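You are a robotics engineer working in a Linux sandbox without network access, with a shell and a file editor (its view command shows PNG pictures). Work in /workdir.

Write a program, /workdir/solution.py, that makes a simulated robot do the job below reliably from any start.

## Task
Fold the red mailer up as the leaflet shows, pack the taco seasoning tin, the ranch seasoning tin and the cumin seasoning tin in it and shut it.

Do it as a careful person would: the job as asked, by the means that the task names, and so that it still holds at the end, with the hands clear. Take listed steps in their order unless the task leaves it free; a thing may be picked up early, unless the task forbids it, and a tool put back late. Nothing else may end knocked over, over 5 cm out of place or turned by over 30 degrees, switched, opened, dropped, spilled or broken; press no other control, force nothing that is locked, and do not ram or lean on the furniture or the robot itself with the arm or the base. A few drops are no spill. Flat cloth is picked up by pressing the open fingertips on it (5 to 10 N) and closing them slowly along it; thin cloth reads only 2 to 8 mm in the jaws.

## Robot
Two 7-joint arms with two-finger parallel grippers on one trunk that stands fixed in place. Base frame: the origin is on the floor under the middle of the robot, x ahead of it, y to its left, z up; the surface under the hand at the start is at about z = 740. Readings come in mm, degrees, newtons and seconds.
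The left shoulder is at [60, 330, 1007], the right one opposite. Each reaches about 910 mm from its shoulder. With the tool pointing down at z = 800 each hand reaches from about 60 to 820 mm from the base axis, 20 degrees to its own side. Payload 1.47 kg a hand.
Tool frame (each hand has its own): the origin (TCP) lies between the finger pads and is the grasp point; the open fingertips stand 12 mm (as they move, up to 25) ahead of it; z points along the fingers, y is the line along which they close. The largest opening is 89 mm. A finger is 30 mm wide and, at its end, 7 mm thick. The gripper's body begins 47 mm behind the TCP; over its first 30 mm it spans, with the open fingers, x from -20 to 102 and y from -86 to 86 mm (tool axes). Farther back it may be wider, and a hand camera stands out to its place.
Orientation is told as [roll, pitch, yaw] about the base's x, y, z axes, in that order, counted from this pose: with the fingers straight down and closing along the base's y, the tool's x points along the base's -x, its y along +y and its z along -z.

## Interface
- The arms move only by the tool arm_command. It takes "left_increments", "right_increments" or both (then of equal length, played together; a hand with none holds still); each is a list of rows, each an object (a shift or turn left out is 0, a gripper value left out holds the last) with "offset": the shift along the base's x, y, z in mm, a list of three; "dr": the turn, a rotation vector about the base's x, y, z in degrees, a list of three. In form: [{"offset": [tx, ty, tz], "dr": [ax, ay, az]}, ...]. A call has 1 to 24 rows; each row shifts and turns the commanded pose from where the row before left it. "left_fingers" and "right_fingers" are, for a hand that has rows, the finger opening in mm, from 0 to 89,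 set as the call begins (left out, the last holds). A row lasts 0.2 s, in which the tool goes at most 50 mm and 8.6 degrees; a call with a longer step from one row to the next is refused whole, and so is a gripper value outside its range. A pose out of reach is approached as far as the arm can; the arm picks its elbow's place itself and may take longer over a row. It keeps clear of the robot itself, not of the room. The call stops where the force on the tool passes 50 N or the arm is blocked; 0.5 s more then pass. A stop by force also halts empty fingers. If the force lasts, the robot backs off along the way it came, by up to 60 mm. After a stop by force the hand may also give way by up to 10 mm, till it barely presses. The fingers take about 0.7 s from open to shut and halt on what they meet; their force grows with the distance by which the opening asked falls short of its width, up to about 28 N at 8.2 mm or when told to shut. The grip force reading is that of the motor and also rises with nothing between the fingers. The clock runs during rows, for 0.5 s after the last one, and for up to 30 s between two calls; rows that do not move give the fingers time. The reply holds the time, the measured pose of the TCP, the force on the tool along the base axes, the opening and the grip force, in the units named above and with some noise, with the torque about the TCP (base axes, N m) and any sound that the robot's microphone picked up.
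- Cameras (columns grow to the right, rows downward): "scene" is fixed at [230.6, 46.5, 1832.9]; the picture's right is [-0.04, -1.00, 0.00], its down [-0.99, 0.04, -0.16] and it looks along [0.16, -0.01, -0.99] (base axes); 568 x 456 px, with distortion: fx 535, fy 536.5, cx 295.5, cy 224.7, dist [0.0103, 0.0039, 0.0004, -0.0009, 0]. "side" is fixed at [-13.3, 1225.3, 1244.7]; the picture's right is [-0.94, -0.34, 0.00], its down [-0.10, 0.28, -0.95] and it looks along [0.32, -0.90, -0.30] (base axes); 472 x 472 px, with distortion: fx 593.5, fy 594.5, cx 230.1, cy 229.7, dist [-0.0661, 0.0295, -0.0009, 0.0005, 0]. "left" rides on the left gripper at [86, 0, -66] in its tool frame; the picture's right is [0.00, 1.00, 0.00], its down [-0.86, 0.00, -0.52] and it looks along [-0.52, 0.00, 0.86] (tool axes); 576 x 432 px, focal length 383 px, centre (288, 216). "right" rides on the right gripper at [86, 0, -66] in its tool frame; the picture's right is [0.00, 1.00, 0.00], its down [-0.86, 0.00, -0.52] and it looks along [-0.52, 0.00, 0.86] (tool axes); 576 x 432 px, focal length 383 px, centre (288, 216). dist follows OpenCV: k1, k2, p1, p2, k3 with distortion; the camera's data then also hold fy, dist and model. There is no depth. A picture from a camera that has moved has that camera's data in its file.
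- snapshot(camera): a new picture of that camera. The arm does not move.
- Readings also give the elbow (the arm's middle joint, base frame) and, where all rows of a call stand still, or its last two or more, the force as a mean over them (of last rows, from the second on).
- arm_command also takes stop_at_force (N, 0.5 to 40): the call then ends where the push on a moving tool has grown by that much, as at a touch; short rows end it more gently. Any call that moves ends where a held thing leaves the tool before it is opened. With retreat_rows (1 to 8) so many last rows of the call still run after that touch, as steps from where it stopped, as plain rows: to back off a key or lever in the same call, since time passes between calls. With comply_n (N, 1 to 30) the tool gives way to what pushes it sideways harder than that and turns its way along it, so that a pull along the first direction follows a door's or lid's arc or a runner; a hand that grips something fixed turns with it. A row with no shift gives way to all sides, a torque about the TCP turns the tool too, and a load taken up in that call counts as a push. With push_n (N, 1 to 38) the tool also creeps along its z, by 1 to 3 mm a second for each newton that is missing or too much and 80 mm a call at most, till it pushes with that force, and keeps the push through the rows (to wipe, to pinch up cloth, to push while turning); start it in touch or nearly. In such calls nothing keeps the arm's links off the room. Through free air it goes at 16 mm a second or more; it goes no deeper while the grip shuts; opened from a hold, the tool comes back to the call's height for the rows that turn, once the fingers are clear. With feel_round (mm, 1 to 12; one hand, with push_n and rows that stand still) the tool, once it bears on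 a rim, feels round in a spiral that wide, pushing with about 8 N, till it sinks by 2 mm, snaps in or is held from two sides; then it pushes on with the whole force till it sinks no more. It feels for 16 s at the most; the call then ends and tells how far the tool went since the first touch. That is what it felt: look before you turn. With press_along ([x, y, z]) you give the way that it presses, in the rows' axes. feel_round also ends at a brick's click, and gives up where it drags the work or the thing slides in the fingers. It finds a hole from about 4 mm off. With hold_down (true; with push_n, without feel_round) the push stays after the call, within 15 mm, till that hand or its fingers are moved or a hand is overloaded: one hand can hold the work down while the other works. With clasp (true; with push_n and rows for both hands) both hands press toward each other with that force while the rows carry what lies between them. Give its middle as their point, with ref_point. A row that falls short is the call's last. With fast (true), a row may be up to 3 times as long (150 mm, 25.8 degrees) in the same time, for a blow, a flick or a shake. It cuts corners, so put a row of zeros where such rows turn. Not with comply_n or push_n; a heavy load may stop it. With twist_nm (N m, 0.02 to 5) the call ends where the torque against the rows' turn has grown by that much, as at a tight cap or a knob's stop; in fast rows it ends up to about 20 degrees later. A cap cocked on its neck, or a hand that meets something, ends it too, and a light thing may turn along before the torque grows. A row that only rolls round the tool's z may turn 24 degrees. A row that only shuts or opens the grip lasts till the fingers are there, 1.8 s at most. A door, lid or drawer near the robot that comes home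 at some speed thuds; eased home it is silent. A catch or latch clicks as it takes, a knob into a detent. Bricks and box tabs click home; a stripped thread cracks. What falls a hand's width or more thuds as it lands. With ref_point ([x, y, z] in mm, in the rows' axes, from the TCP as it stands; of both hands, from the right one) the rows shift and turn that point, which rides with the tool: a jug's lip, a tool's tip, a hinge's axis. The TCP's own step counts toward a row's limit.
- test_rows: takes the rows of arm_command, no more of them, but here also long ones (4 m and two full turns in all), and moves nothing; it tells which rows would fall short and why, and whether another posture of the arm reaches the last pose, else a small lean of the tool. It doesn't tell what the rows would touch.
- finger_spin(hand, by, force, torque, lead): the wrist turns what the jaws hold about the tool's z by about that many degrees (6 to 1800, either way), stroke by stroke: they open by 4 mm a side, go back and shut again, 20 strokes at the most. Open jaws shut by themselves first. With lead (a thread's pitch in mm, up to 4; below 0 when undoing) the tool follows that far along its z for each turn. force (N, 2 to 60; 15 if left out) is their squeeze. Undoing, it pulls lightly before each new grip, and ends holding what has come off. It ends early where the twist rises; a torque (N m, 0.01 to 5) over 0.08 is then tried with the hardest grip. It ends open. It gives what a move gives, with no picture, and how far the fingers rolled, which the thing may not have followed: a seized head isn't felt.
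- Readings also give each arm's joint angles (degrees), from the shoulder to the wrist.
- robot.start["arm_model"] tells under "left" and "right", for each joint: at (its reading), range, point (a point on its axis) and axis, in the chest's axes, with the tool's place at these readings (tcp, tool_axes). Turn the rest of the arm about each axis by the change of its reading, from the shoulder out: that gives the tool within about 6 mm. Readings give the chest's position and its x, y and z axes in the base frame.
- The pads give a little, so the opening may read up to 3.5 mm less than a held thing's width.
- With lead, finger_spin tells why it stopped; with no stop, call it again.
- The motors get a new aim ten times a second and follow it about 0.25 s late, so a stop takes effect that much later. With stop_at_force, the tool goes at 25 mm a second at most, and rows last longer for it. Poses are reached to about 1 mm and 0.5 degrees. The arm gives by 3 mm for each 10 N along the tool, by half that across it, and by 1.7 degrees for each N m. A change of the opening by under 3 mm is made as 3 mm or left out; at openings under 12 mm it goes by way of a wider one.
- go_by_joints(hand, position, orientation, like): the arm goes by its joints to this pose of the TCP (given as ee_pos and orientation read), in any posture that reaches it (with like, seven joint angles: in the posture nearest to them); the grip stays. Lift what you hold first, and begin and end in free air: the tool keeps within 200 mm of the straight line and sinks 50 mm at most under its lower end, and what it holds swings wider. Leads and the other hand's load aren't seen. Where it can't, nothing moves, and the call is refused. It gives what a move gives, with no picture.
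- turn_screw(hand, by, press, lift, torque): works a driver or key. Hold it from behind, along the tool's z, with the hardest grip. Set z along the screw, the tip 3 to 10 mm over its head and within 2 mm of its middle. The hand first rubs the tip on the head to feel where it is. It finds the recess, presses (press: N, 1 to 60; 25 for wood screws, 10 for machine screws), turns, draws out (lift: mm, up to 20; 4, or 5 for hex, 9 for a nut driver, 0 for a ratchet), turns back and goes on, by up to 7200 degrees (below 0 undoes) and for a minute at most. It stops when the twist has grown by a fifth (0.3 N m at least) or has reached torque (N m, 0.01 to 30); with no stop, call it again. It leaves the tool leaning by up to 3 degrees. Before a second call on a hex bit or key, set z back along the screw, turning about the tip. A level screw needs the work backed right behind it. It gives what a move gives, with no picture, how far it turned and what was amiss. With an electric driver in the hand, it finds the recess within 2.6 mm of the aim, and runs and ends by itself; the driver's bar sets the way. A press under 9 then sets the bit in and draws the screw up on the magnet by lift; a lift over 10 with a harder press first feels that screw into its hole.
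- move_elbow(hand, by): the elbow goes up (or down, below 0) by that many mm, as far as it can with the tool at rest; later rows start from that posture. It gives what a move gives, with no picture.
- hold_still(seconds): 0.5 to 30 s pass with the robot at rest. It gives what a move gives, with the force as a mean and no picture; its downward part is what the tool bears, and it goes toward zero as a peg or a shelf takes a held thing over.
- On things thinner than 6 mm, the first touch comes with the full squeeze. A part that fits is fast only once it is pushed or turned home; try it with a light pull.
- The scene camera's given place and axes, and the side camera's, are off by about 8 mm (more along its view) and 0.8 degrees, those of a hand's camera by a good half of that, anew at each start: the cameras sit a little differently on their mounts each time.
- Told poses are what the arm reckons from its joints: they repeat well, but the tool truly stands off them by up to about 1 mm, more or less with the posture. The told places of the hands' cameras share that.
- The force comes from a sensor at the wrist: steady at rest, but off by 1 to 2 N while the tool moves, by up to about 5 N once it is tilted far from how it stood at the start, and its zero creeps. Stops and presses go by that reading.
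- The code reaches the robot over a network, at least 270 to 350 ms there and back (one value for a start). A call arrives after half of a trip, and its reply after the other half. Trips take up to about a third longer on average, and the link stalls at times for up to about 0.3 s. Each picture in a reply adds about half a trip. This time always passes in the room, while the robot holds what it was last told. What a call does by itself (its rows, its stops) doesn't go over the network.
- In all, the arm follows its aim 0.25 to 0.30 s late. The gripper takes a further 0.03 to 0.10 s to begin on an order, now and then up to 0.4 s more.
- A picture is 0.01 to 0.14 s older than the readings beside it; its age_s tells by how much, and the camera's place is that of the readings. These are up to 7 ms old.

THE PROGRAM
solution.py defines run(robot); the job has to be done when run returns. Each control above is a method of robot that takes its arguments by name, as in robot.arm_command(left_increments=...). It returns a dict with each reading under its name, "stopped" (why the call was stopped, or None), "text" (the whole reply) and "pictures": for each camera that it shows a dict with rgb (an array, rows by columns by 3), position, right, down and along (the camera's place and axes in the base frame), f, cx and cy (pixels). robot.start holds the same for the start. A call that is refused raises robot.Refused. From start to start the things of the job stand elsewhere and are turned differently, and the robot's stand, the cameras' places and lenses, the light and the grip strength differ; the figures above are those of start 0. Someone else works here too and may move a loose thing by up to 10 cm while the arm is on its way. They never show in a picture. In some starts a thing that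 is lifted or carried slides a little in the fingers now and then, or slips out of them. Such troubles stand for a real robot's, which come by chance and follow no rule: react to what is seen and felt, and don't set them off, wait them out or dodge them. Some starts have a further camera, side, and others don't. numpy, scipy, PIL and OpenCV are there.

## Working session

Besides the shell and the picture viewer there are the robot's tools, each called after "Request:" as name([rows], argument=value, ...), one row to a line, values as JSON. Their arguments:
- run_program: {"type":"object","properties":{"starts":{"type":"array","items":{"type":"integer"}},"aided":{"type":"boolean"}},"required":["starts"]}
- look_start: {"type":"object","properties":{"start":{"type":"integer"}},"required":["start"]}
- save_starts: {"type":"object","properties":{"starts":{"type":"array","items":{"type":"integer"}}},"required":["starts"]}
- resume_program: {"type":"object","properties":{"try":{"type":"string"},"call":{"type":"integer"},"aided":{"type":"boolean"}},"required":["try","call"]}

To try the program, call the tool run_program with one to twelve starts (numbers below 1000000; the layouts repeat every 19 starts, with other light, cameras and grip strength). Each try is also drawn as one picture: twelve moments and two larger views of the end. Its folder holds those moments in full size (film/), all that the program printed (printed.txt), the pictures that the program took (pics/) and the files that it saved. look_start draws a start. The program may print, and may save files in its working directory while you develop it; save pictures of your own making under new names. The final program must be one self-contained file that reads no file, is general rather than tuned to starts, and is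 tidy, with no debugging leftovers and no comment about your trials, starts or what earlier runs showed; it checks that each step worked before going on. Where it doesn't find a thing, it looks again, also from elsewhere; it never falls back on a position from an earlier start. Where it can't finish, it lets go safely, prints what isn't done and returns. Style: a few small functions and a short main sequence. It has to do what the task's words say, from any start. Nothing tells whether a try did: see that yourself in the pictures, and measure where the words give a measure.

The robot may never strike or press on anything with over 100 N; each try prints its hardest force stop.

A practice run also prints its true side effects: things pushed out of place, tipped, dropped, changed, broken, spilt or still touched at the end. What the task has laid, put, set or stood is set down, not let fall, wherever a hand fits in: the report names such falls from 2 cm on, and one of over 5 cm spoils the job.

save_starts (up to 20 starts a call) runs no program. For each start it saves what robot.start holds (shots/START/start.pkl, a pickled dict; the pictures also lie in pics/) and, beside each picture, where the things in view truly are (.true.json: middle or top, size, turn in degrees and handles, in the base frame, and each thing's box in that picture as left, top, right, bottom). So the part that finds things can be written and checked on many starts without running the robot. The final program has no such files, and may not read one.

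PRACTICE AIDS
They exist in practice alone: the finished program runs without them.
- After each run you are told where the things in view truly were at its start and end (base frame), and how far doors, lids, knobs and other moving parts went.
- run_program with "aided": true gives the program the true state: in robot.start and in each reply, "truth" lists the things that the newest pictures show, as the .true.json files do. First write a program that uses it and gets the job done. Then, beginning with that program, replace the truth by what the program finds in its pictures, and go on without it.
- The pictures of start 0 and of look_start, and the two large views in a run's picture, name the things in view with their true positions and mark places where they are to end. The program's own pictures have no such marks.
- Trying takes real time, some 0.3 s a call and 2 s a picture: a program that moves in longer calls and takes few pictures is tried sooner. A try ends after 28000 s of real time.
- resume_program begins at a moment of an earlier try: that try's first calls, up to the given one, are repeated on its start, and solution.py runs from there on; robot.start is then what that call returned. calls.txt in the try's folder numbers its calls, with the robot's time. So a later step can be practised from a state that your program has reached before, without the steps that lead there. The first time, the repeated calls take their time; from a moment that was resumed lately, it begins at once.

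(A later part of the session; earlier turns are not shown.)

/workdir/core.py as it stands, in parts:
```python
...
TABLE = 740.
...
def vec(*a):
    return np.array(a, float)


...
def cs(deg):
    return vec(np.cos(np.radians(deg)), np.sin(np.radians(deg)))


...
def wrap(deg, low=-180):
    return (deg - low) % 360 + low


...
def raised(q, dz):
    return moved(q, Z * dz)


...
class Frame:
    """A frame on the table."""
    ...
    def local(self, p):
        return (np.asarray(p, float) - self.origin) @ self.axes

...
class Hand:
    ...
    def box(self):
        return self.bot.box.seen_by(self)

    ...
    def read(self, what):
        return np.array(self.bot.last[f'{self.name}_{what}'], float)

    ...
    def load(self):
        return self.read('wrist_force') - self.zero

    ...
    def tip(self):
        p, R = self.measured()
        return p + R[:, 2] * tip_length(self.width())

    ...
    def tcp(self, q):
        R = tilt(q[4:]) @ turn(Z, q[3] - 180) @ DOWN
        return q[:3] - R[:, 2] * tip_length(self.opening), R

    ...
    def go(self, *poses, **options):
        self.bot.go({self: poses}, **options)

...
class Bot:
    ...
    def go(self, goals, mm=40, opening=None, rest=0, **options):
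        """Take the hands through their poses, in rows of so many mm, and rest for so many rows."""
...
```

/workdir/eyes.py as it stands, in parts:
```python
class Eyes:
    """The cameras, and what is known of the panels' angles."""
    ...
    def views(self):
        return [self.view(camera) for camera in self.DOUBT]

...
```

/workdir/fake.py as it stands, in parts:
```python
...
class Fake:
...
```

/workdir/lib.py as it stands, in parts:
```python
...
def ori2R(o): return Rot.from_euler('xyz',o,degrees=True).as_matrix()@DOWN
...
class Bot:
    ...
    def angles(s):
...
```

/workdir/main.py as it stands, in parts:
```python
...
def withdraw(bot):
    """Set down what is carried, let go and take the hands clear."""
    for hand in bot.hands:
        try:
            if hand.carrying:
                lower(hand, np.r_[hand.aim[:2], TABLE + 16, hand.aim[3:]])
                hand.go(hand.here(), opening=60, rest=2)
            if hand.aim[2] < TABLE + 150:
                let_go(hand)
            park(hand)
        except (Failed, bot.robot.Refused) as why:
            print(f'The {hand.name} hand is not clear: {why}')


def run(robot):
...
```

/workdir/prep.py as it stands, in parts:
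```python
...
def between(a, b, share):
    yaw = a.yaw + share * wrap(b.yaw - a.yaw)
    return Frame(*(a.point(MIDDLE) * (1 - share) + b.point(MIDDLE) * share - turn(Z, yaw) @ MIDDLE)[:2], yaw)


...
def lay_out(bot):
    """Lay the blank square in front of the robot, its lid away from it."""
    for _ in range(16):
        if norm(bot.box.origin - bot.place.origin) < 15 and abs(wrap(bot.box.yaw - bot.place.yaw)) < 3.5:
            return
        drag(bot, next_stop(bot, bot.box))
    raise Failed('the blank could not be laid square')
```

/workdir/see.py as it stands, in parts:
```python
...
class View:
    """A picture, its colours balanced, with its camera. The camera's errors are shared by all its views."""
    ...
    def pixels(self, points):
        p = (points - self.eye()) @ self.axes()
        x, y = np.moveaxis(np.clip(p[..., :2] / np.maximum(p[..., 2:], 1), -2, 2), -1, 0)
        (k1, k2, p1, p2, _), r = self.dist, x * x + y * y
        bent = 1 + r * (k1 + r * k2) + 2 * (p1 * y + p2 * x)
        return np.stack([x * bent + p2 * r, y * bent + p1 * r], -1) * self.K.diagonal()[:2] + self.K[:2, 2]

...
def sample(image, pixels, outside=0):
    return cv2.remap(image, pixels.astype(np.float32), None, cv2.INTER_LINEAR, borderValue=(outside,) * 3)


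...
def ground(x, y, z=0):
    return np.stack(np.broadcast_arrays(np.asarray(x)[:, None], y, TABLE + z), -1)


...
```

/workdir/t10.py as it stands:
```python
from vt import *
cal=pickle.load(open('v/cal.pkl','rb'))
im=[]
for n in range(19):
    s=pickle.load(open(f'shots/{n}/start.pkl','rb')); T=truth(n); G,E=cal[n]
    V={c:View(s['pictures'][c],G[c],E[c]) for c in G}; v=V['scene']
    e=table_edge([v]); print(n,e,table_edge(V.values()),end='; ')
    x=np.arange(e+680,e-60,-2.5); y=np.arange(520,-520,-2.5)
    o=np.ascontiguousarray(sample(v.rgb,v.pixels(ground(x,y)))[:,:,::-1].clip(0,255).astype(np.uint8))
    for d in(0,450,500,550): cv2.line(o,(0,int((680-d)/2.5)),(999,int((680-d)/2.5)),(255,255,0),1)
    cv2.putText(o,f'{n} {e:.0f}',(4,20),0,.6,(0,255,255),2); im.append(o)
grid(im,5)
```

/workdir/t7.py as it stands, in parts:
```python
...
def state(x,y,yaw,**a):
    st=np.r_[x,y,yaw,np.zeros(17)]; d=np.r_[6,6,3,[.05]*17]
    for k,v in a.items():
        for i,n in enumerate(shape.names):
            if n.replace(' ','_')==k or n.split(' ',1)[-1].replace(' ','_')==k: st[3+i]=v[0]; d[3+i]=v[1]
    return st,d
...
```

```bash
cd /workdir && sed -i '/^ *note(self)$/d; /^ *note(bot)$/d' core.py prep.py && sed -i 's/if hand.aim\[2\] < TABLE + 150:/if hand.aim[2] < TABLE + 240:/' main.py && cat > dbg.py <<'EOF'


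# ---- debugging aids
import pickle, traceback
D = dict(n=0, tr={}, seen={}, bot=None, looks=[], states={}, fallback=True)
SHORT = {'back wall': 'B', 'front wall': 'F', 'lid': 'Lid', 'tuck flap': 'T', 'outer wall': 'o', 'wall top': 't', 'inner wall': 'i', 'back ear': 'be', 'front ear': 'fe', 'lid wing': 'w'}
TRUE = {'front': 'front wall', 'back': 'back wall', 'lid': 'lid', 'tuck': 'tuck flap', 'wing': 'lid wing', 'flap': 'inner wall', 'wall': 'outer wall', 'top': 'wall top'}
class Proxy:
    def __init__(s, r): s.r, s.start, s.Refused = r, r.start, r.Refused; D['tr'] = {t['name']: t for t in r.start.get('truth', [])}
    def __getattr__(s, name):
        def call(**k):
            D['n'] += 1
            r = getattr(s.r, name)(**k); D['t'] = r.get('t', D.get('t', 0))
            tr = {t['name']: t for t in r.get('truth', [])}
            if name == 'snapshot': r['pictures'][k['camera']]['call'] = D['n']; D['seen'].update(tr); D['tr'].update(tr); return r
            D['seen'] = dict(tr); D['tr'] = tr or D['tr']
            x = [l for l in r['text'].split('\n') if l and 'joints allow' not in l and not l.startswith(('t:', 'left_', 'right_', 'chest', 'truth', 'stops so far'))]
            if x: print('   TEXT', D['n'], ' | '.join(x)[:200])
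            return r
        return call
_init = Bot.__init__
def _bot(s, robot): _init(s, Proxy(robot)); D['bot'] = s
Bot.__init__ = _bot
def fmt(v, n=1): return '(' + ','.join('%.*f' % (n, x) for x in v) + ')'
def true_frame():
    m = D['tr'].get('red mailer')
    return m and Frame(*(np.array(m['centre'][:2]) - 61.5 * (1 - cs(m['tilt'])[0]) * cs(m['yaw'] + 90)), m['yaw'])
def keep():
    b = D['bot']; F = lambda f: f and (*f.origin[:2].tolist(), float(f.yaw))
    D['states'][D['n']] = dict(box=F(b.box), place=F(b.place), edge=b.edge, tins={k: v.tolist() for k, v in b.tins.items()}, angles={k: float(v) for k, v in b.eyes.angles.items()},
        errors={k: v.tolist() for k, v in b.eyes.errors.items()}, gains={k: v.tolist() for k, v in b.eyes.gains.items()},
        hands=[dict(opening=h.opening, aim=h.aim.tolist(), zero=h.zero.tolist(), anchor=None if h.anchor is None else h.anchor.tolist()) for h in b.hands])
    pickle.dump((D['states'], D['looks']), open('dbg.pkl', 'wb'))
def restore(b, s):
    b.box, b.place, b.edge, b.tins = Frame(*s['box']), Frame(*s['place']), s['edge'], {k: vec(*v) for k, v in s['tins'].items()}
    b.eyes.angles.update(s['angles']); b.eyes.errors = {k: vec(*v) for k, v in s['errors'].items()}; b.eyes.gains = {k: np.float32(v) for k, v in s['gains'].items()}
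    for h, d in zip(b.hands, s['hands']):
        h.opening, h.aim, h.zero, h.anchor = d['opening'], vec(*d['aim']), vec(*d['zero']), d['anchor'] and vec(*d['anchor']); h.sent = h.tcp(h.aim)
def log(tag, *hands):
    b = D['bot']; B = b.box; o = []
    for n, t in sorted(D['tr'].items()):
        if 'now' in t and abs(t['now']) > 1:
            n = n[11:]; p = ''
            for k in ('left ', 'right '):
                if n.startswith(k): p = k[0].upper(); n = n[len(k):]
            o.append(f"{p}{SHORT[n]}={t['now']:.0f}")
    T = true_frame()
    if T and B:
        d = B.local(T.origin)
        if abs(d).max() > 1.5 or abs(wrap(T.yaw - B.yaw)) > .9: o.append('box%s/%.0f' % (fmt(d[:2], 0), wrap(T.yaw - B.yaw)))
        if D['tr']['red mailer']['tilt']: o.append('tilt%s' % D['tr']['red mailer']['tilt'])
    for h in b.hands:
        q = h.read('joint angles')
        if abs(q[6]) > 166 or abs(q[5]) < 6 or q[3] > 172 or abs(q[4]) > 160: o.append(h.name[0] + 'q' + fmt(q, 0))
    print(D['n'], '%.0fs' % D.get('t', 0), tag, *[f"{h.name[0].upper()}{fmt(B.local(h.tip()))}F{fmt(h.load() @ B.axes)}" for h in hands], *o, flush=True)
    keep()
def tracked(eyes, views, guesses, doubt, fits, state, checked):
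    names = list(eyes.angles); T = true_frame(); P = Frame(*guesses[0][1][:3]); o = []
    D['looks'].append(dict(calls=[v.picture.get('call') for v in views], guesses=guesses, doubt=doubt, state=state.copy(), checked=checked, truth=dict(D['tr']),
                           errors={k: v.copy() for k, v in eyes.errors.items()}, gains=eyes.gains))
    for k in checked:
        i = 3 + names.index(k); w = k.split(); t = D['tr'].get('red mailer ' + ' '.join(w[:-1] + [TRUE.get(w[-1], w[-1])]), {}).get('now')
        if k == 'base' and T: t = D['tr']['red mailer']['tilt']
        o.append('%s=%.0f/%s' % (k, state[i], t))
        if t is not None and abs(t - state[i]) > 8:
            o.append('BADANGLE')
            if D['fallback']: state[i] = t
    moved_by = fmt([*P.local(vec(*state[:2], TABLE))[:2], wrap(state[2] - P.yaw)]); at = fmt(state[:3])
    if T:
        e = np.r_[T.local(vec(*state[:2], TABLE))[:2], wrap(state[2] - T.yaw)]; o.append('err' + fmt(e))
        if abs(e[:2]).max() > 2.5 or abs(e[2]) > 1.5:
            o.append('BADPOSE')
            if D['fallback']: state[:3] = *T.origin[:2], T.yaw
    print(D['n'], '  look', at, 'by', moved_by, 'len', fmt([f[2] for f in fits], 0), *o, flush=True)
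def found(bot, name, share):
    t = D['tr'].get(name + ' seasoning tin')
    print(D['n'], '  tin', name, fmt(bot.tins[name], 0), '%.2f' % share, t and 'err' + fmt(bot.tins[name] - t['centre'][:2]), flush=True); keep()
def surveyed(bot, views):
    T = true_frame()
    print(D['n'], '%.0fs' % D['t'], 'survey', fmt([*bot.box.origin[:2], bot.box.yaw]), T and 'err' + fmt([*T.local(bot.box.origin)[:2], wrap(bot.box.yaw - T.yaw)]), 'edge', bot.edge, *[k[0] + fmt(v) for k, v in bot.eyes.errors.items()], *[fmt(h.read('joint angles'), 0) for h in bot.hands])
def ended(bot):
    bot.eyes.views()
    if bot.box: log('end', *bot.hands)
EOF
cat > mk.sh <<'EOF'
#!/bin/bash
# mk.sh [extra files]: debug build.  mk.sh final: tidy build
cd /workdir; P="core.py see.py eyes.py moves.py prep.py fold.py sides.py lid.py main.py"
if [ "$1" = final ]; then cat $P | grep -vE '^\s*(log|tracked|found|surveyed|ended)\(' | sed 's/except bot.robot.Refused as why:$/except bot.robot.Refused:/' > solution.py
else cat $P dbg.py "$@" > solution.py; fi
python3 -m py_compile solution.py && wc -l solution.py
EOF
cat > dry.py <<'EOF'
"""kinematic dry run of the whole program, perception and forces stubbed"""
import sys,json,glob,numpy as np,fake,lib,solution as S
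xe=[185,230,330,275,305,283,335,232,232,250,290,268,222,220,282,225,225,205,185]
n=int(sys.argv[1]); upto=sys.argv[2] if len(sys.argv)>2 else ''
T={t['name']:t for p in glob.glob(f'shots/{n}/pics/*.true.json') for t in json.load(open(p))['things']}
r=fake.Fake(n); r.st.pop('truth'); r.start.pop('truth')
def gbj(hand,position,orientation,like):
    r.q[hand],e=lib.ik(hand,np.array(position),lib.ori2R(orientation),np.array(like,float),60)
    r.st.update({hand+'_ee_pos':position,hand+'_orientation':orientation,'text':'' if e<2 else 'gbj short','stopped':None}); return dict(r.st)
r.go_by_joints=gbj
m=T['red mailer']; W=dict(box=S.Frame(*m['centre'][:2],m['yaw']),tins={k:np.array(T[k+' seasoning tin']['centre'][:2],float) if k+' seasoning tin' in T else np.array([560.,-400]) for k in S.TINS})
S.Eyes.view=lambda s,c:None
S.Eyes.find_blank=lambda s,v,calibrate=False:W['box']
def track(s,box,checked,loose): s.angles.update(checked); return W['box']
S.Eyes.track=track
S.table_edge=lambda v,l:xe[n]
S.spot_tin=lambda v,name,e:(1,tuple(W['tins'][name]))
_drag=S.drag
def drag(bot,goal): _drag(bot,goal); bot.box=W['box']=S.between(W['box'],goal,.8); print('drag',end='; ')
S.drag=drag
S.press=lambda hs,N,gap=5:[h.go(S.raised(h.aim,-gap)) for h in hs]
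def settle(h,N): h.anchor=h.tip()
S.settle=settle; S.Bot.follow=lambda s:None
def bite(h,q,way,N,holder=None): h.go(S.raised(q,30),q); return np.zeros(3)
S.bite=bite
S.shut_on_card=lambda h,*a:h.go(h.aim,opening=0) or True
_click=S.click_flap; S.bearing=lambda h,N:np.zeros(3)
S.click_flap=lambda h:_click(h) or True
_w=S.Hand.width; S.Hand.width=lambda s:46. if W.get('tin')==s.name and _w(s)<46 else _w(s)
_pick=S.pick_up
def pick(bot,name):
    W['tin']='left' if bot.tins[name][1]>0 else 'right'; W['name']=name; return _pick(bot,name)
S.pick_up=pick
_set=S.set_down
def set_down(h,q,o): _set(h,q,o); print(W['name'],W['tins'][W['name']].round(),'->',q[:2].round(),end='; '); W['tins'][W['name']]=q[:2]; W['tin']=None
S.set_down=set_down
S.log=lambda tag,*h:print(tag[3:],S.D['n'],'%.0f'%r.t,end='; ') if tag.startswith('==') else None
S.found=S.ended=S.surveyed=lambda *a:None
if upto=='lay':
    def stop(l,r_): S.lay_out(l.bot); l.bot.box=W['box']
    S.fold_mailer=stop; S.shut_mailer=lambda *a:None
S.run(r); print('t=%.0f'%r.t)
EOF
./mk.sh && time python3 dry.py 0 | sed 's/   TEXT/\n   TEXT/g' | grep -v '^$' | cut -c1-230
```

```text
1449 solution.py
taco [397. 313.] -> [585. 345.]; cumin [ 370. -227.] -> [ 370. -430.]; drag; drag; crease_back True 50 121; fold_front True 57 142; fold_back True 68 186; grip_front True 71 192; fold_ears True 77 212; pull_ears_down True 90 239; 
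   TEXT 92 right near limit row 16 [375. -66. 775.] [ 42.   8.  -3. 149. -41.  15. 169.]
   TEXT 93 right near limit row 0 [383. -65. 775.] [ 57.   9. -18. 148. -51.  13. 175.]
fold_ears True 97 261; lean_lid True 101 276; 
   TEXT 102 arms 121 [[136, 270, 1289], [283, 156, 991], [342, 101, 898]] [[139, -245, 1281], [298, -73, 1020], [350, -17, 923]]
   TEXT 103 arms 120 [[136, 270, 1289], [283, 156, 991], [342, 101, 898]] [[141, -242, 1280], [298, -73, 1015], [350, -17, 918]]
   TEXT 104 arms 119 [[133, 273, 1290], [283, 156, 995], [342, 101, 902]] [[141, -242, 1280], [298, -73, 1015], [350, -17, 918]]
   TEXT 105 arms 120 [[134, 272, 1289], [283, 156, 993], [342, 101, 900]] [[141, -242, 1280], [298, -73, 1015], [350, -17, 918]]
   TEXT 106 arms 120 [[134, 272, 1289], [283, 156, 993], [342, 101, 900]] [[103, -283, 1298], [298, -73, 1095], [350, -17, 998]]
finish_ear True 112 298; peel_flap True 116 309; lock_side True 157 380; finish_ear True 163 392; peel_flap True 167 404; lock_side True 208 474; taco [585. 345.] -> [376.  37.]; ranch [399. 408.] -> [375. -35.]; cumin [ 370. -430
t=695
real	0m5.697s
user	0m5.752s
sys	0m0.076s
```

```bash
cd /workdir && for n in $(seq 0 18); do echo "== $n"; python3 dry.py $n lay | sed 's/   TEXT/\n   TEXT/g' | grep -v '^$' | cut -c1-260; done
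```

```text
== 0
taco [397. 313.] -> [585. 345.]; cumin [ 370. -227.] -> [ 370. -430.]; drag; drag; taco [585. 345.] -> [376.  37.]; ranch [399. 408.] -> [375. -35.]; cumin [ 370. -430.] -> [331.   1.]; The mailer is folded, packed and shut.
t=191
== 1
taco [573. 354.] -> [415. 430.]; cumin [ 562. -131.] -> [ 415. -430.]; drag; drag; taco [415. 430.] -> [421.  40.]; ranch [733. 273.] -> [421. -32.]; cumin [ 415. -430.] -> [376.   4.]; The mailer is folded, packed and shut.
t=196
== 2
taco [701. 188.] -> [465. 430.]; cumin [ 817. -230.] -> [ 465. -430.]; drag; drag; taco [465. 430.] -> [474.  36.]; ranch [651. 357.] -> [473. -36.]; cumin [ 465. -430.] -> [429.   0.]; The mailer is folded, packed and shut.
t=197
== 3
taco [580. 203.] -> [460. 430.]; ranch [726. 166.] -> [555. 430.]; cumin [ 509. -378.] -> [ 460. -430.]; drag; drag; taco [460. 430.] -> [467.  33.]; ranch [555. 430.] -> [465. -39.]; cumin [ 460. -430.] -> [421.  -2.]; The mailer is folded, packed and shut.
t=213
== 4
taco [615. 215.] -> [465. 430.]; cumin [ 695. -182.] -> [ 465. -430.]; drag; drag; taco [465. 430.] -> [472.  34.]; ranch [585. 406.] -> [473. -38.]; cumin [ 465. -430.] -> [427.  -3.]; The mailer is folded, packed and shut.
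t=195
== 5
taco [572. 380.] -> [465. 430.]; cumin [ 446. -171.] -> [ 465. -430.]; drag; drag; taco [465. 430.] -> [470.  41.]; ranch [684. 246.] -> [469. -31.]; cumin [ 465. -430.] -> [424.   5.]; The mailer is folded, packed and shut.
t=194
== 6
taco [690. 234.] -> [465. 430.]; ranch [460. 229.] -> [560. 430.]; cumin [ 751. -235.] -> [ 465. -430.]; drag; drag; drag; drag; taco [465. 430.] -> [472.  37.]; ranch [560. 430.] -> [470. -35.]; cumin [ 465. -430.] -> [426.   2.]; The mailer is folded, packed
t=236
== 7
cumin [ 529. -196.] -> [ 417. -430.]; drag; drag; drag; drag; drag; drag; taco [724. 380.] -> [423.  36.]; ranch [344. 408.] -> [423. -36.]; cumin [ 417. -430.] -> [378.   1.]; The mailer is folded, packed and shut.
t=210
== 8
ranch [462. 239.] -> [417. 430.]; cumin [ 623. -175.] -> [ 417. -430.]; drag; taco [508. 432.] -> [429.  34.]; ranch [417. 430.] -> [433. -38.]; cumin [ 417. -430.] -> [386.  -5.]; The mailer is folded, packed and shut.
t=183
== 9
taco [486. 201.] -> [435. 430.]; drag; drag; taco [435. 430.] -> [442.  34.]; ranch [614. 218.] -> [443. -38.]; cumin [ 638. -244.] -> [397.  -3.]; The mailer is folded, packed and shut.
t=163
== 10
taco [600.  96.] -> [465. 430.]; ranch [631. 195.] -> [560. 430.]; cumin [ 492. -385.] -> [ 465. -430.]; drag; drag; taco [465. 430.] -> [469.  33.]; ranch [560. 430.] -> [468. -39.]; cumin [ 465. -430.] -> [424.  -2.]; The mailer is folded, packed and shut.
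t=212
== 11
ranch [614. 229.] -> [453. 430.]; cumin [ 521. -308.] -> [ 453. -430.]; drag; taco [744. 251.] -> [463.  39.]; ranch [453. 430.] -> [461. -33.]; cumin [ 453. -430.] -> [417.   4.]; The mailer is folded, packed and shut.
t=184
== 12
taco [594. 209.] -> [407. 430.]; cumin [ 591. -260.] -> [ 407. -430.]; drag; drag; drag; drag; drag; taco [407. 430.] -> [412.  35.]; ranch [573. 353.] -> [414. -37.]; cumin [ 407. -430.] -> [368.  -2.]; The mailer is folded, packed and shut.
t=230
== 13
taco [675.  61.] -> [405. 430.]; ranch [526. 261.] -> [500. 430.]; cumin [ 567. -297.] -> [ 405. -430.]; drag; drag; taco [405. 430.] -> [410.  35.]; ranch [500. 430.] -> [409. -37.]; cumin [ 405. -430.] -> [364.  -0.]; The mailer is folded, packed and shut.
t=212
== 14
taco [709. 197.] -> [465. 430.]; ranch [582. 234.] -> [560. 430.]; drag; taco [465. 430.] -> [459.  38.]; ranch [560. 430.] -> [459. -34.]; cumin [ 635. -228.] -> [414.   2.]; The mailer is folded, packed and shut.
t=172
== 15
taco [489. 248.] -> [410. 430.]; ranch [602. 123.] -> [505. 430.]; drag; drag; taco [410. 430.] -> [417.  30.]; ranch [505. 430.] -> [417. -42.]; cumin [ 572. -413.] -> [372.  -6.]; The mailer is folded, packed and shut.
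t=183
== 16
taco [547. 151.] -> [410. 430.]; ranch [658. 150.] -> [505. 430.]; drag; drag; taco [410. 430.] -> [414.  32.]; ranch [505. 430.] -> [415. -40.]; cumin [ 662. -400.] -> [370.  -5.]; The mailer is folded, packed and shut.
t=183
== 17
taco [493. 207.] -> [390. 430.]; ranch [469. 316.] -> [485. 430.]; cumin [ 585. -276.] -> [ 390. -430.]; drag; drag; drag; drag; taco [390. 430.] -> [399.  37.]; ranch [485. 430.] -> [396. -35.]; cumin [ 390. -430.] -> [353.   3.]; The mailer is folded, packed
t=236
== 18
taco [413. 299.] -> [370. 430.]; ranch [422. 157.] -> [465. 430.]; cumin [ 464. -384.] -> [ 370. -430.]; drag; drag; taco [370. 430.] -> [375.  32.]; ranch [465. 430.] -> [375. -40.]; cumin [ 370. -430.] -> [330.  -5.]; The mailer is folded, packed and shut.
t=210
```

```bash
cd /workdir && for n in 0 2; do python3 dry.py $n | sed 's/   TEXT/\n   TEXT/g; s/; /\n/g' | grep -v '^$' | sed -n '/lock_side/,$p' | cut -c1-200; done; python3 t10.py >/dev/null 2>&1; python3 - <<'EOF'
import pickle,numpy as np,cv2
exec(open('/workdir/core.py').read()+open('/workdir/see.py').read())
cal=pickle.load(open('v/cal.pkl','rb')); ims=[]
for n in (0,2,6,7,12,17):
    s=pickle.load(open(f'shots/{n}/start.pkl','rb')); G,E=cal[n]; v=View(s['pictures']['scene'],G['scene'],E['scene'])
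    x=np.arange(950,100,-3.); y=np.arange(700,-700,-3.)
    o=np.ascontiguousarray(sample(v.rgb,v.pixels(ground(x,y)))[:,:,::-1].clip(0,255).astype(np.uint8))
    for d in (455,-455): cv2.line(o,(int((700-d)/3),0),(int((700-d)/3),999),(255,255,0),1)
    ims.append(o)
cv2.imwrite('v/a.png',np.vstack([np.hstack(ims[:3]),np.hstack(ims[3:])]))
EOF
```

```text
lock_side True 157 380
finish_ear True 163 392
peel_flap True 167 404
lock_side True 208 474
taco [585. 345.] -> [376.  37.]
ranch [399. 408.] -> [375. -35.]
cumin [ 370. -430.] -> [331.   1.]
pinch_tuck True 252 587
fold_wing True 256 600
pinch_tuck True 265 622
fold_wing True 269 634
shut_lid True 287 687
The mailer is folded, packed and shut.
t=695
lock_side True 157 386
finish_ear True 163 399
peel_flap True 167 410
   TEXT 179 right near limit row 2 [ 441. -100.  786.] [  36.   10.   -7.  145.  -48.   12. -103.]
lock_side True 208 481
taco [465. 430.] -> [474.  36.]
ranch [651. 357.] -> [473. -36.]
cumin [ 465. -430.] -> [429.   0.]
pinch_tuck True 252 594
fold_wing True 256 606
pinch_tuck True 265 628
fold_wing True 269 641
shut_lid True 287 694
The mailer is folded, packed and shut.
t=702
```

View /workdir/v/a.png

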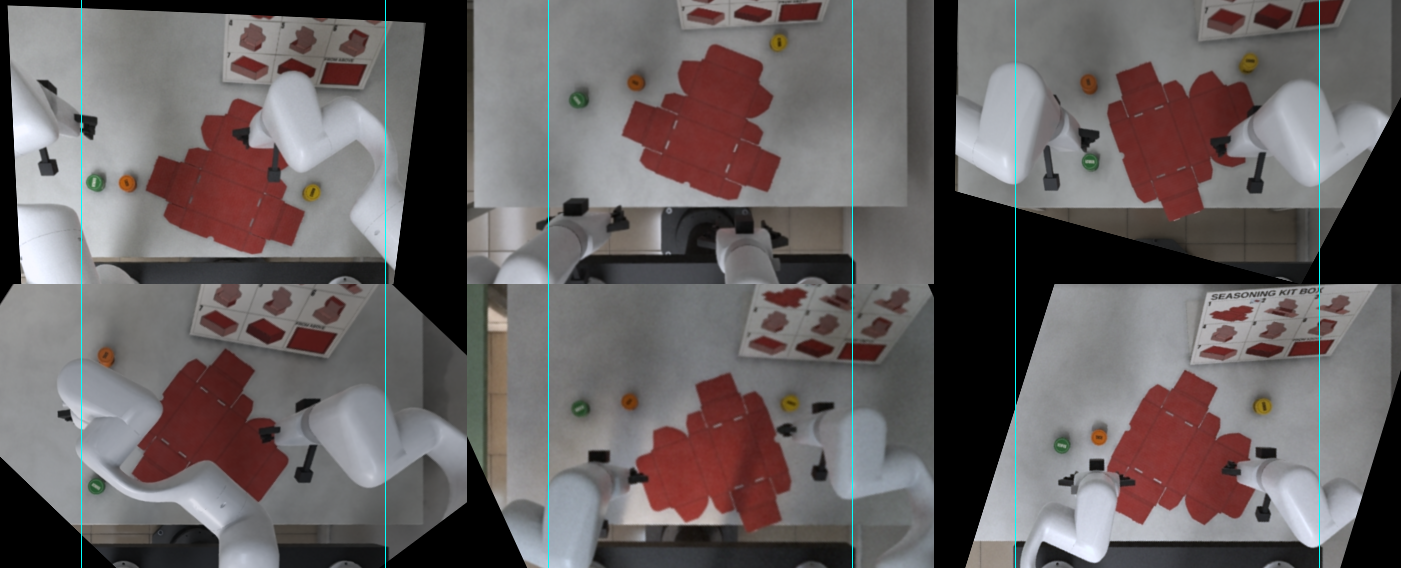

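```bash
cd /workdir && ./mk.sh
```

```text
1449 solution.py
```

Request:
run_program(starts=[0,1,2,3,5,6,7,8,12,13,16,17], aided=true)

```text
start 0: the program ran to its end; ended at 246 s after 138 calls; force stops 1, the hardest at 50 N; side effects: none; picture: runs/047_start0/film.png
truly, at the start (base frame, mm): red mailer middle [348.0, 26.0, 741.0], turned -111.0 degrees; taco seasoning tin middle [397.0, 313.0, 757.0], turned -162.0 degrees; red mailer inside top [352.0, 25.0, 743.0], turned -111.0 degrees; ranch seasoning tin middle [399.0, 408.0, 757.0], turned 171.0 degrees; cumin seasoning tin middle [370.0, -227.0, 757.0], turned -20.0 degrees; red mailer back wall middle [435.0, -7.0, 741.0], turned to -0.0 degrees (shut 90.0, open 0.0); red mailer lid middle [521.0, -39.0, 741.0], turned to -0.0 degrees (shut 90.0, open 0.0); red mailer right lid wing middle [480.0, -148.0, 741.0], turned to 0.0 degrees (shut 90.0, open 0.0); red mailer right back ear middle [388.0, -125.0, 741.0], turned to 0.0 degrees (shut 90.0, open 0.0); red mailer tuck flap middle [603.0, -71.0, 741.0], turned to -0.0 degrees (shut 90.0, open 0.0); red mailer right outer wall middle [300.0, -100.0, 741.0], turned to 0.0 degrees (shut 90.0, open 0.0); red mailer left lid wing middle [563.0, 68.0, 741.0], turned to 0.0 degrees (shut 90.0, open 0.0); red mailer left back ear middle [479.0, 113.0, 741.0], turned to 0.0 degrees (shut 90.0, open 0.0); red mailer right wall top middle [288.0, -132.0, 741.0], turned to 0.0 degrees (shut 90.0, open 0.0); red mailer right inner wall middle [275.0, -164.0, 741.0], turned to 0.0 degrees (shut 90.0, open 0.0); red mailer left outer wall middle [396.0, 153.0, 741.0], turned to 0.0 degrees (shut 90.0, open 0.0)
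truly, at the end (base frame, mm): red mailer middle [298.0, 4.0, 741.0], turned -103.0 degrees; taco seasoning tin middle [580.0, 345.0, 757.0], turned -160.0 degrees; red mailer inside top [302.0, 3.0, 743.0], turned -103.0 degrees; ranch seasoning tin middle [399.0, 408.0, 757.0], turned 171.0 degrees; cumin seasoning tin middle [365.0, -430.0, 757.0], turned -57.0 degrees; red mailer right lid wing middle [404.0, -140.0, 840.0], turned to 0.1 degrees (shut 90.0, open 0.0); red mailer left inner wall middle [344.0, 202.0, 741.0], turned to 0.0 degrees (shut 90.0, open 0.0); red mailer left lid wing middle [457.0, 85.0, 840.0], turned to 0.1 degrees (shut 90.0, open 0.0); red mailer left wall top middle [336.0, 169.0, 742.0], turned to -0.0 degrees (shut 90.0, open 0.0); red mailer right back ear middle [347.0, -139.0, 766.0], turned to 0.1 degrees (shut 90.0, open 0.0); red mailer tuck flap middle [482.0, -39.0, 910.0], turned to -1.8 degrees (shut 90.0, open 0.0); red mailer left front ear middle [252.0, 145.0, 768.0], turned to 0.0 degrees (shut 90.0, open 0.0); red mailer left back ear middle [405.0, 110.0, 765.0], turned to -1.0 degrees (shut 90.0, open 0.0); red mailer right inner wall middle [252.0, -195.0, 742.0], turned to 0.0 degrees (shut 90.0, open 0.0); red mailer left outer wall middle [328.0, 135.0, 742.0], turned to 0.0 degrees (shut 90.0, open 0.0); red mailer right wall top middle [260.0, -162.0, 742.0], turned to 0.4 degrees (shut 90.0, open 0.0)
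truly, parts that move: red mailer back wall turns from 90 (shut) to 0 (open) degrees: -0 at the start, -0 to 93.6 on the way, 52.7 at the end; red mailer lid turns from 90 (shut) to 0 (open) degrees: -0 at the start, -0 to 4.2 on the way, 0.6 at the end; red mailer right lid wing turns from 90 (shut) to 0 (open) degrees: 0 at the start, 0 to 0.1 on the way, 0.1 at the end; red mailer right back ear turns from 90 (shut) to 0 (open) degrees: 0 at the start, 0 to 0.1 on the way, 0.1 at the end; red mailer tuck flap turns from 90 (shut) to 0 (open) degrees: -0 at the start, -13.6 to -0 on the way, -1.8 at the end; red mailer right outer wall turns from 90 (shut) to 0 (open) degrees: 0 at the start, 0 to 2.4 on the way, 0 at the end; red mailer left lid wing turns from 90 (shut) to 0 (open) degrees: 0 at the start, 0 to 0.1 on the way, 0.1 at the end; red mailer left back ear turns from 90 (shut) to 0 (open) degrees: 0 at the start, -1.1 to 0.1 on the way, -1 at the end
 the commanded pose is now the measured one
   TEXT 112 hardest press of base, trunk or arm so far: 55 N | stopped in row 5 (right hand): the held thing left the tool; the commanded pose is now the measured one
   TEXT 113 hardest press of base, trunk or arm so far: 55 N
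116   look (342.6,1.6,270.2) by (-4.0,-5.9,0.4) len (114,109) back=90/87.3 err(-8.6,43.8,13.2) BADPOSE
   TEXT 117 hardest press of base, trunk or arm so far: 55 N
120   look (315.2,-1.5,262.4) by (-0.9,-33.3,-7.3) len (433,153) back=62/53.0 BADANGLE err(0.5,17.7,5.4) BADPOSE
   TEXT 121 hardest press of base, trunk or arm so far: 55 N
121 219s == fold_back False R(65.5,42.9,247.1)F(0.0,0.0,0.0) L(-215.3,3.1,3.1)F(0.3,0.1,3.4) B=53 F=61 T=-2
   TEXT 122 the right forearm leant on something, up to 30 N | hardest press of base, trunk or arm so far: 55 N
   TEXT 123 the right forearm leant on something, up to 29 N | hardest press of base, trunk or arm so far: 55 N
   TEXT 124 the right forearm leant on something, up to 27 N | hardest press of base, trunk or arm so far: 55 N
   TEXT 125 the right forearm leant on something, up to 26 N | hardest press of base, trunk or arm so far: 55 N
   TEXT 126 the right forearm leant on something, up to 26 N | hardest press of base, trunk or arm so far: 55 N
126 231s press L(-212.2,0.3,2.2)F(-1.1,-2.4,23.5) B=53 F=61
129   look (296.7,3.3,-103.0) by (-0.0,-1.3,-0.0) len (1849,1849) err(1.0,-1.1,-0.0)
   TEXT 130 the right forearm leant on something, up to 38 N | hardest press of base, trunk or arm so far: 55 N | stopped in row 2 (right hand): the arm was blocked (forearm on something outside); the commanded p
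fold_back: stopped in row 2 (right hand): the arm was blocked (forearm on something outside); the commanded pose is now the measured one
   TEXT 131 the right forearm leant on something, up to 32 N | hardest press of base, trunk or arm so far: 55 N | stopped in row 4 (right hand): the arm was blocked; the commanded pose is now the measured one
The mailer is not folded, packed or shut: stopped in row 4 (right hand): the arm was blocked; the commanded pose is now the measured one
   TEXT 132 hardest press of base, trunk or arm so far: 55 N
   TEXT 133 the right forearm leant on something, up to 5 N | hardest press of base, trunk or arm so far: 55 N
   TEXT 134 hardest press of base, trunk or arm so far: 55 N
   TEXT 135 hardest press of base, trunk or arm so far: 55 N
138 244s end L(-337.0,7.4,260.4)F(0.3,0.2,0.1) R(305.5,156.1,260.4)F(0.0,0.0,0.0) T=-2

start 1: the program ran to its end; ended at 781 s after 382 calls; force stops 2, the hardest at 50 N; side effects: none; picture: runs/047_start1/film.png
truly, at the start (base frame, mm): red mailer middle [394.0, 101.0, 741.0], turned -98.0 degrees; taco seasoning tin middle [573.0, 354.0, 757.0], turned 45.0 degrees; red mailer inside top [398.0, 100.0, 743.0], turned -98.0 degrees; ranch seasoning tin middle [733.0, 273.0, 757.0], turned 158.0 degrees; cumin seasoning tin middle [562.0, -131.0, 757.0], turned 103.0 degrees; red mailer right back ear middle [466.0, -39.0, 741.0], turned to 0.0 degrees (shut 90.0, open 0.0); red mailer right outer wall middle [374.0, -33.0, 741.0], turned to 0.0 degrees (shut 90.0, open 0.0); red mailer right wall top middle [369.0, -67.0, 741.0], turned to 0.0 degrees (shut 90.0, open 0.0); red mailer right lid wing middle [560.0, -41.0, 741.0], turned to 0.0 degrees (shut 90.0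, open 0.0); red mailer right inner wall middle [364.0, -101.0, 741.0], turned to 0.0 degrees (shut 90.0, open 0.0); red mailer back wall middle [486.0, 87.0, 741.0], turned to -0.0 degrees (shut 90.0, open 0.0); red mailer lid middle [576.0, 74.0, 741.0], turned to -0.0 degrees (shut 90.0, open 0.0); red mailer right front ear middle [284.0, -12.0, 741.0], turned to -0.0 degrees (shut 90.0, open 0.0); red mailer left inner wall middle [424.0, 303.0, 741.0], turned to 0.0 degrees (shut 90.0, open 0.0); red mailer left wall top middle [419.0, 269.0, 741.0], turned to 0.0 degrees (shut 90.0, open 0.0); red mailer front wall middle [302.0, 114.0, 741.0], turned to 0.0 degrees (shut 90.0, open 0.0)
truly, at the end (base frame, mm): red mailer middle [397.0, -4.0, 741.0], turned -88.0 degrees; taco seasoning tin middle [422.0, 33.0, 760.0], turned -10.0 degrees; red mailer inside top [401.0, -3.0, 743.0], turned -88.0 degrees; ranch seasoning tin middle [424.0, -40.0, 760.0], turned 115.0 degrees; cumin seasoning tin middle [370.0, -5.0, 760.0], turned 132.0 degrees; red mailer right wall top middle [400.0, -104.0, 805.0], turned to 86.5 degrees (shut 90.0, open 0.0); red mailer left wall top middle [394.0, 97.0, 805.0], turned to 81.5 degrees (shut 90.0, open 0.0); red mailer right outer wall middle [401.0, -107.0, 773.0], turned to 89.6 degrees (shut 90.0, open 0.0); red mailer right lid wing middle [401.0, -95.0, 779.0], turned to 90.9 degrees (shut 90.0, open 0.0); red mailer right inner wall middle [400.0, -100.0, 774.0], turned to 92.8 degrees (shut 90.0, open 0.0); red mailer right back ear middle [434.0, -103.0, 771.0], turned to 89.6 degrees (shut 90.0, open 0.0); red mailer left outer wall middle [394.0, 100.0, 773.0], turned to 89.6 degrees (shut 90.0, open 0.0);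 red mailer left inner wall middle [394.0, 93.0, 774.0], turned to 97.8 degrees (shut 90.0, open 0.0); red mailer left lid wing middle [395.0, 88.0, 779.0], turned to 91.1 degrees (shut 90.0, open 0.0); red mailer left front ear middle [360.0, 95.0, 772.0], turned to 89.5 degrees (shut 90.0, open 0.0); red mailer left back ear middle [428.0, 98.0, 771.0], turned to 89.6 degrees (shut 90.0, open 0.0)
truly, parts that move: red mailer right back ear turns from 90 (shut) to 0 (open) degrees: 0 at the start, -8.1 to 160.3 on the way, 89.6 at the end; red mailer right outer wall turns from 90 (shut) to 0 (open) degrees: 0 at the start, 0 to 91.2 on the way, 89.6 at the end; red mailer right wall top turns from 90 (shut) to 0 (open) degrees: 0 at the start, 0 to 98.3 on the way, 86.5 at the end; red mailer right lid wing turns from 90 (shut) to 0 (open) degrees: 0 at the start, -1.4 to 166.9 on the way, 90.9 at the end; red mailer right inner wall turns from 90 (shut) to 0 (open) degrees: 0 at the start, 0 to 105.9 on the way, 92.8 at the end; red mailer back wall turns from 90 (shut) to 0 (open) degrees: -0 at the start, -0 to 139.9 on the way, 90.8 at the end; red mailer lid turns from 90 (shut) to 0 (open) degrees: -0 at the start, -40.2 to 91.5 on the way, 91.5 at the end; red mailer right front ear turns from 90 (shut) to 0 (open) degrees: -0 at the start, -0 to 169.5 on the way, 89.5 at the end
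tuck True R(19.9,63.7,194.3)F(0.3,0.2,0.3) L(-334.7,-6.1,258.9)F(-0.1,-0.3,0.0) B=91 Lbe=90 Lt=81 Lid=-3 Rbe=90 Ri=92 Rw=91 Ro=90 Rt=87 T=2 box(-2,0)/-1
344 702s wing pinched 12.3 L(-61.8,58.9,139.7)F(0.3,-1.0,0.0) R(19.9,63.5,194.2)F(-0.3,1.4,0.7) B=91 Lbe=90 Lfe=90 Li=98 Lw=168 Lo=90 Lt=81 Lid=-4 Rw=91 Rt=87 T=2 box(-2,-2)/-1
348   look (394.8,-5.0,271.9) by (0.1,-1.3,0.2) len (1358,1234) left wing=93/91.1 err(0.9,-0.2,-0.1)
348 706s == fold_wing True L(-220.0,-16.9,150.4)F(0.0,0.0,0.0) R(20.1,65.0,194.2)F(0.3,0.3,1.1) B=91 Lbe=90 Lfe=90 Li=98 Lw=91 Lo=90 Lt=81 Lid=-4 Rw=91 Rt=87 T=2
350 714s press L(-95.9,-24.4,68.5)F(0.8,-2.7,14.3) B=91 F=90 Lbe=90 Lfe=90 Li=98 Lw=91 Lo=90 Lt=81 Lid=-4 Rw=91 T=2
351 718s tuck R(18.5,139.8,156.2)F(-2.4,-0.1,3.9) L(-96.3,-23.6,68.5)F(0.7,-0.7,13.5) B=87 F=90 Lbe=90 Lfe=90 Li=98 Lw=91 Lo=90 Lt=81 Lid=-40 Rw=91 T=104 box(-2,1)/0
356   look (394.9,-4.1,271.7) by (-0.4,-0.6,-0.1) len (949,947) lid=-17/-18.2 tuck=50/53.3 err(1.1,-0.1,-0.3)
360 738s lid R(25.0,-12.0,103.3)F(-0.5,-3.1,1.8) L(-95.8,-23.9,68.5)F(-0.1,-0.5,13.3) F=90 Lbe=90 Lfe=90 Li=98 Lw=95 Lo=90 Lt=81 Lid=49 Rw=91 Rt=86 T=102
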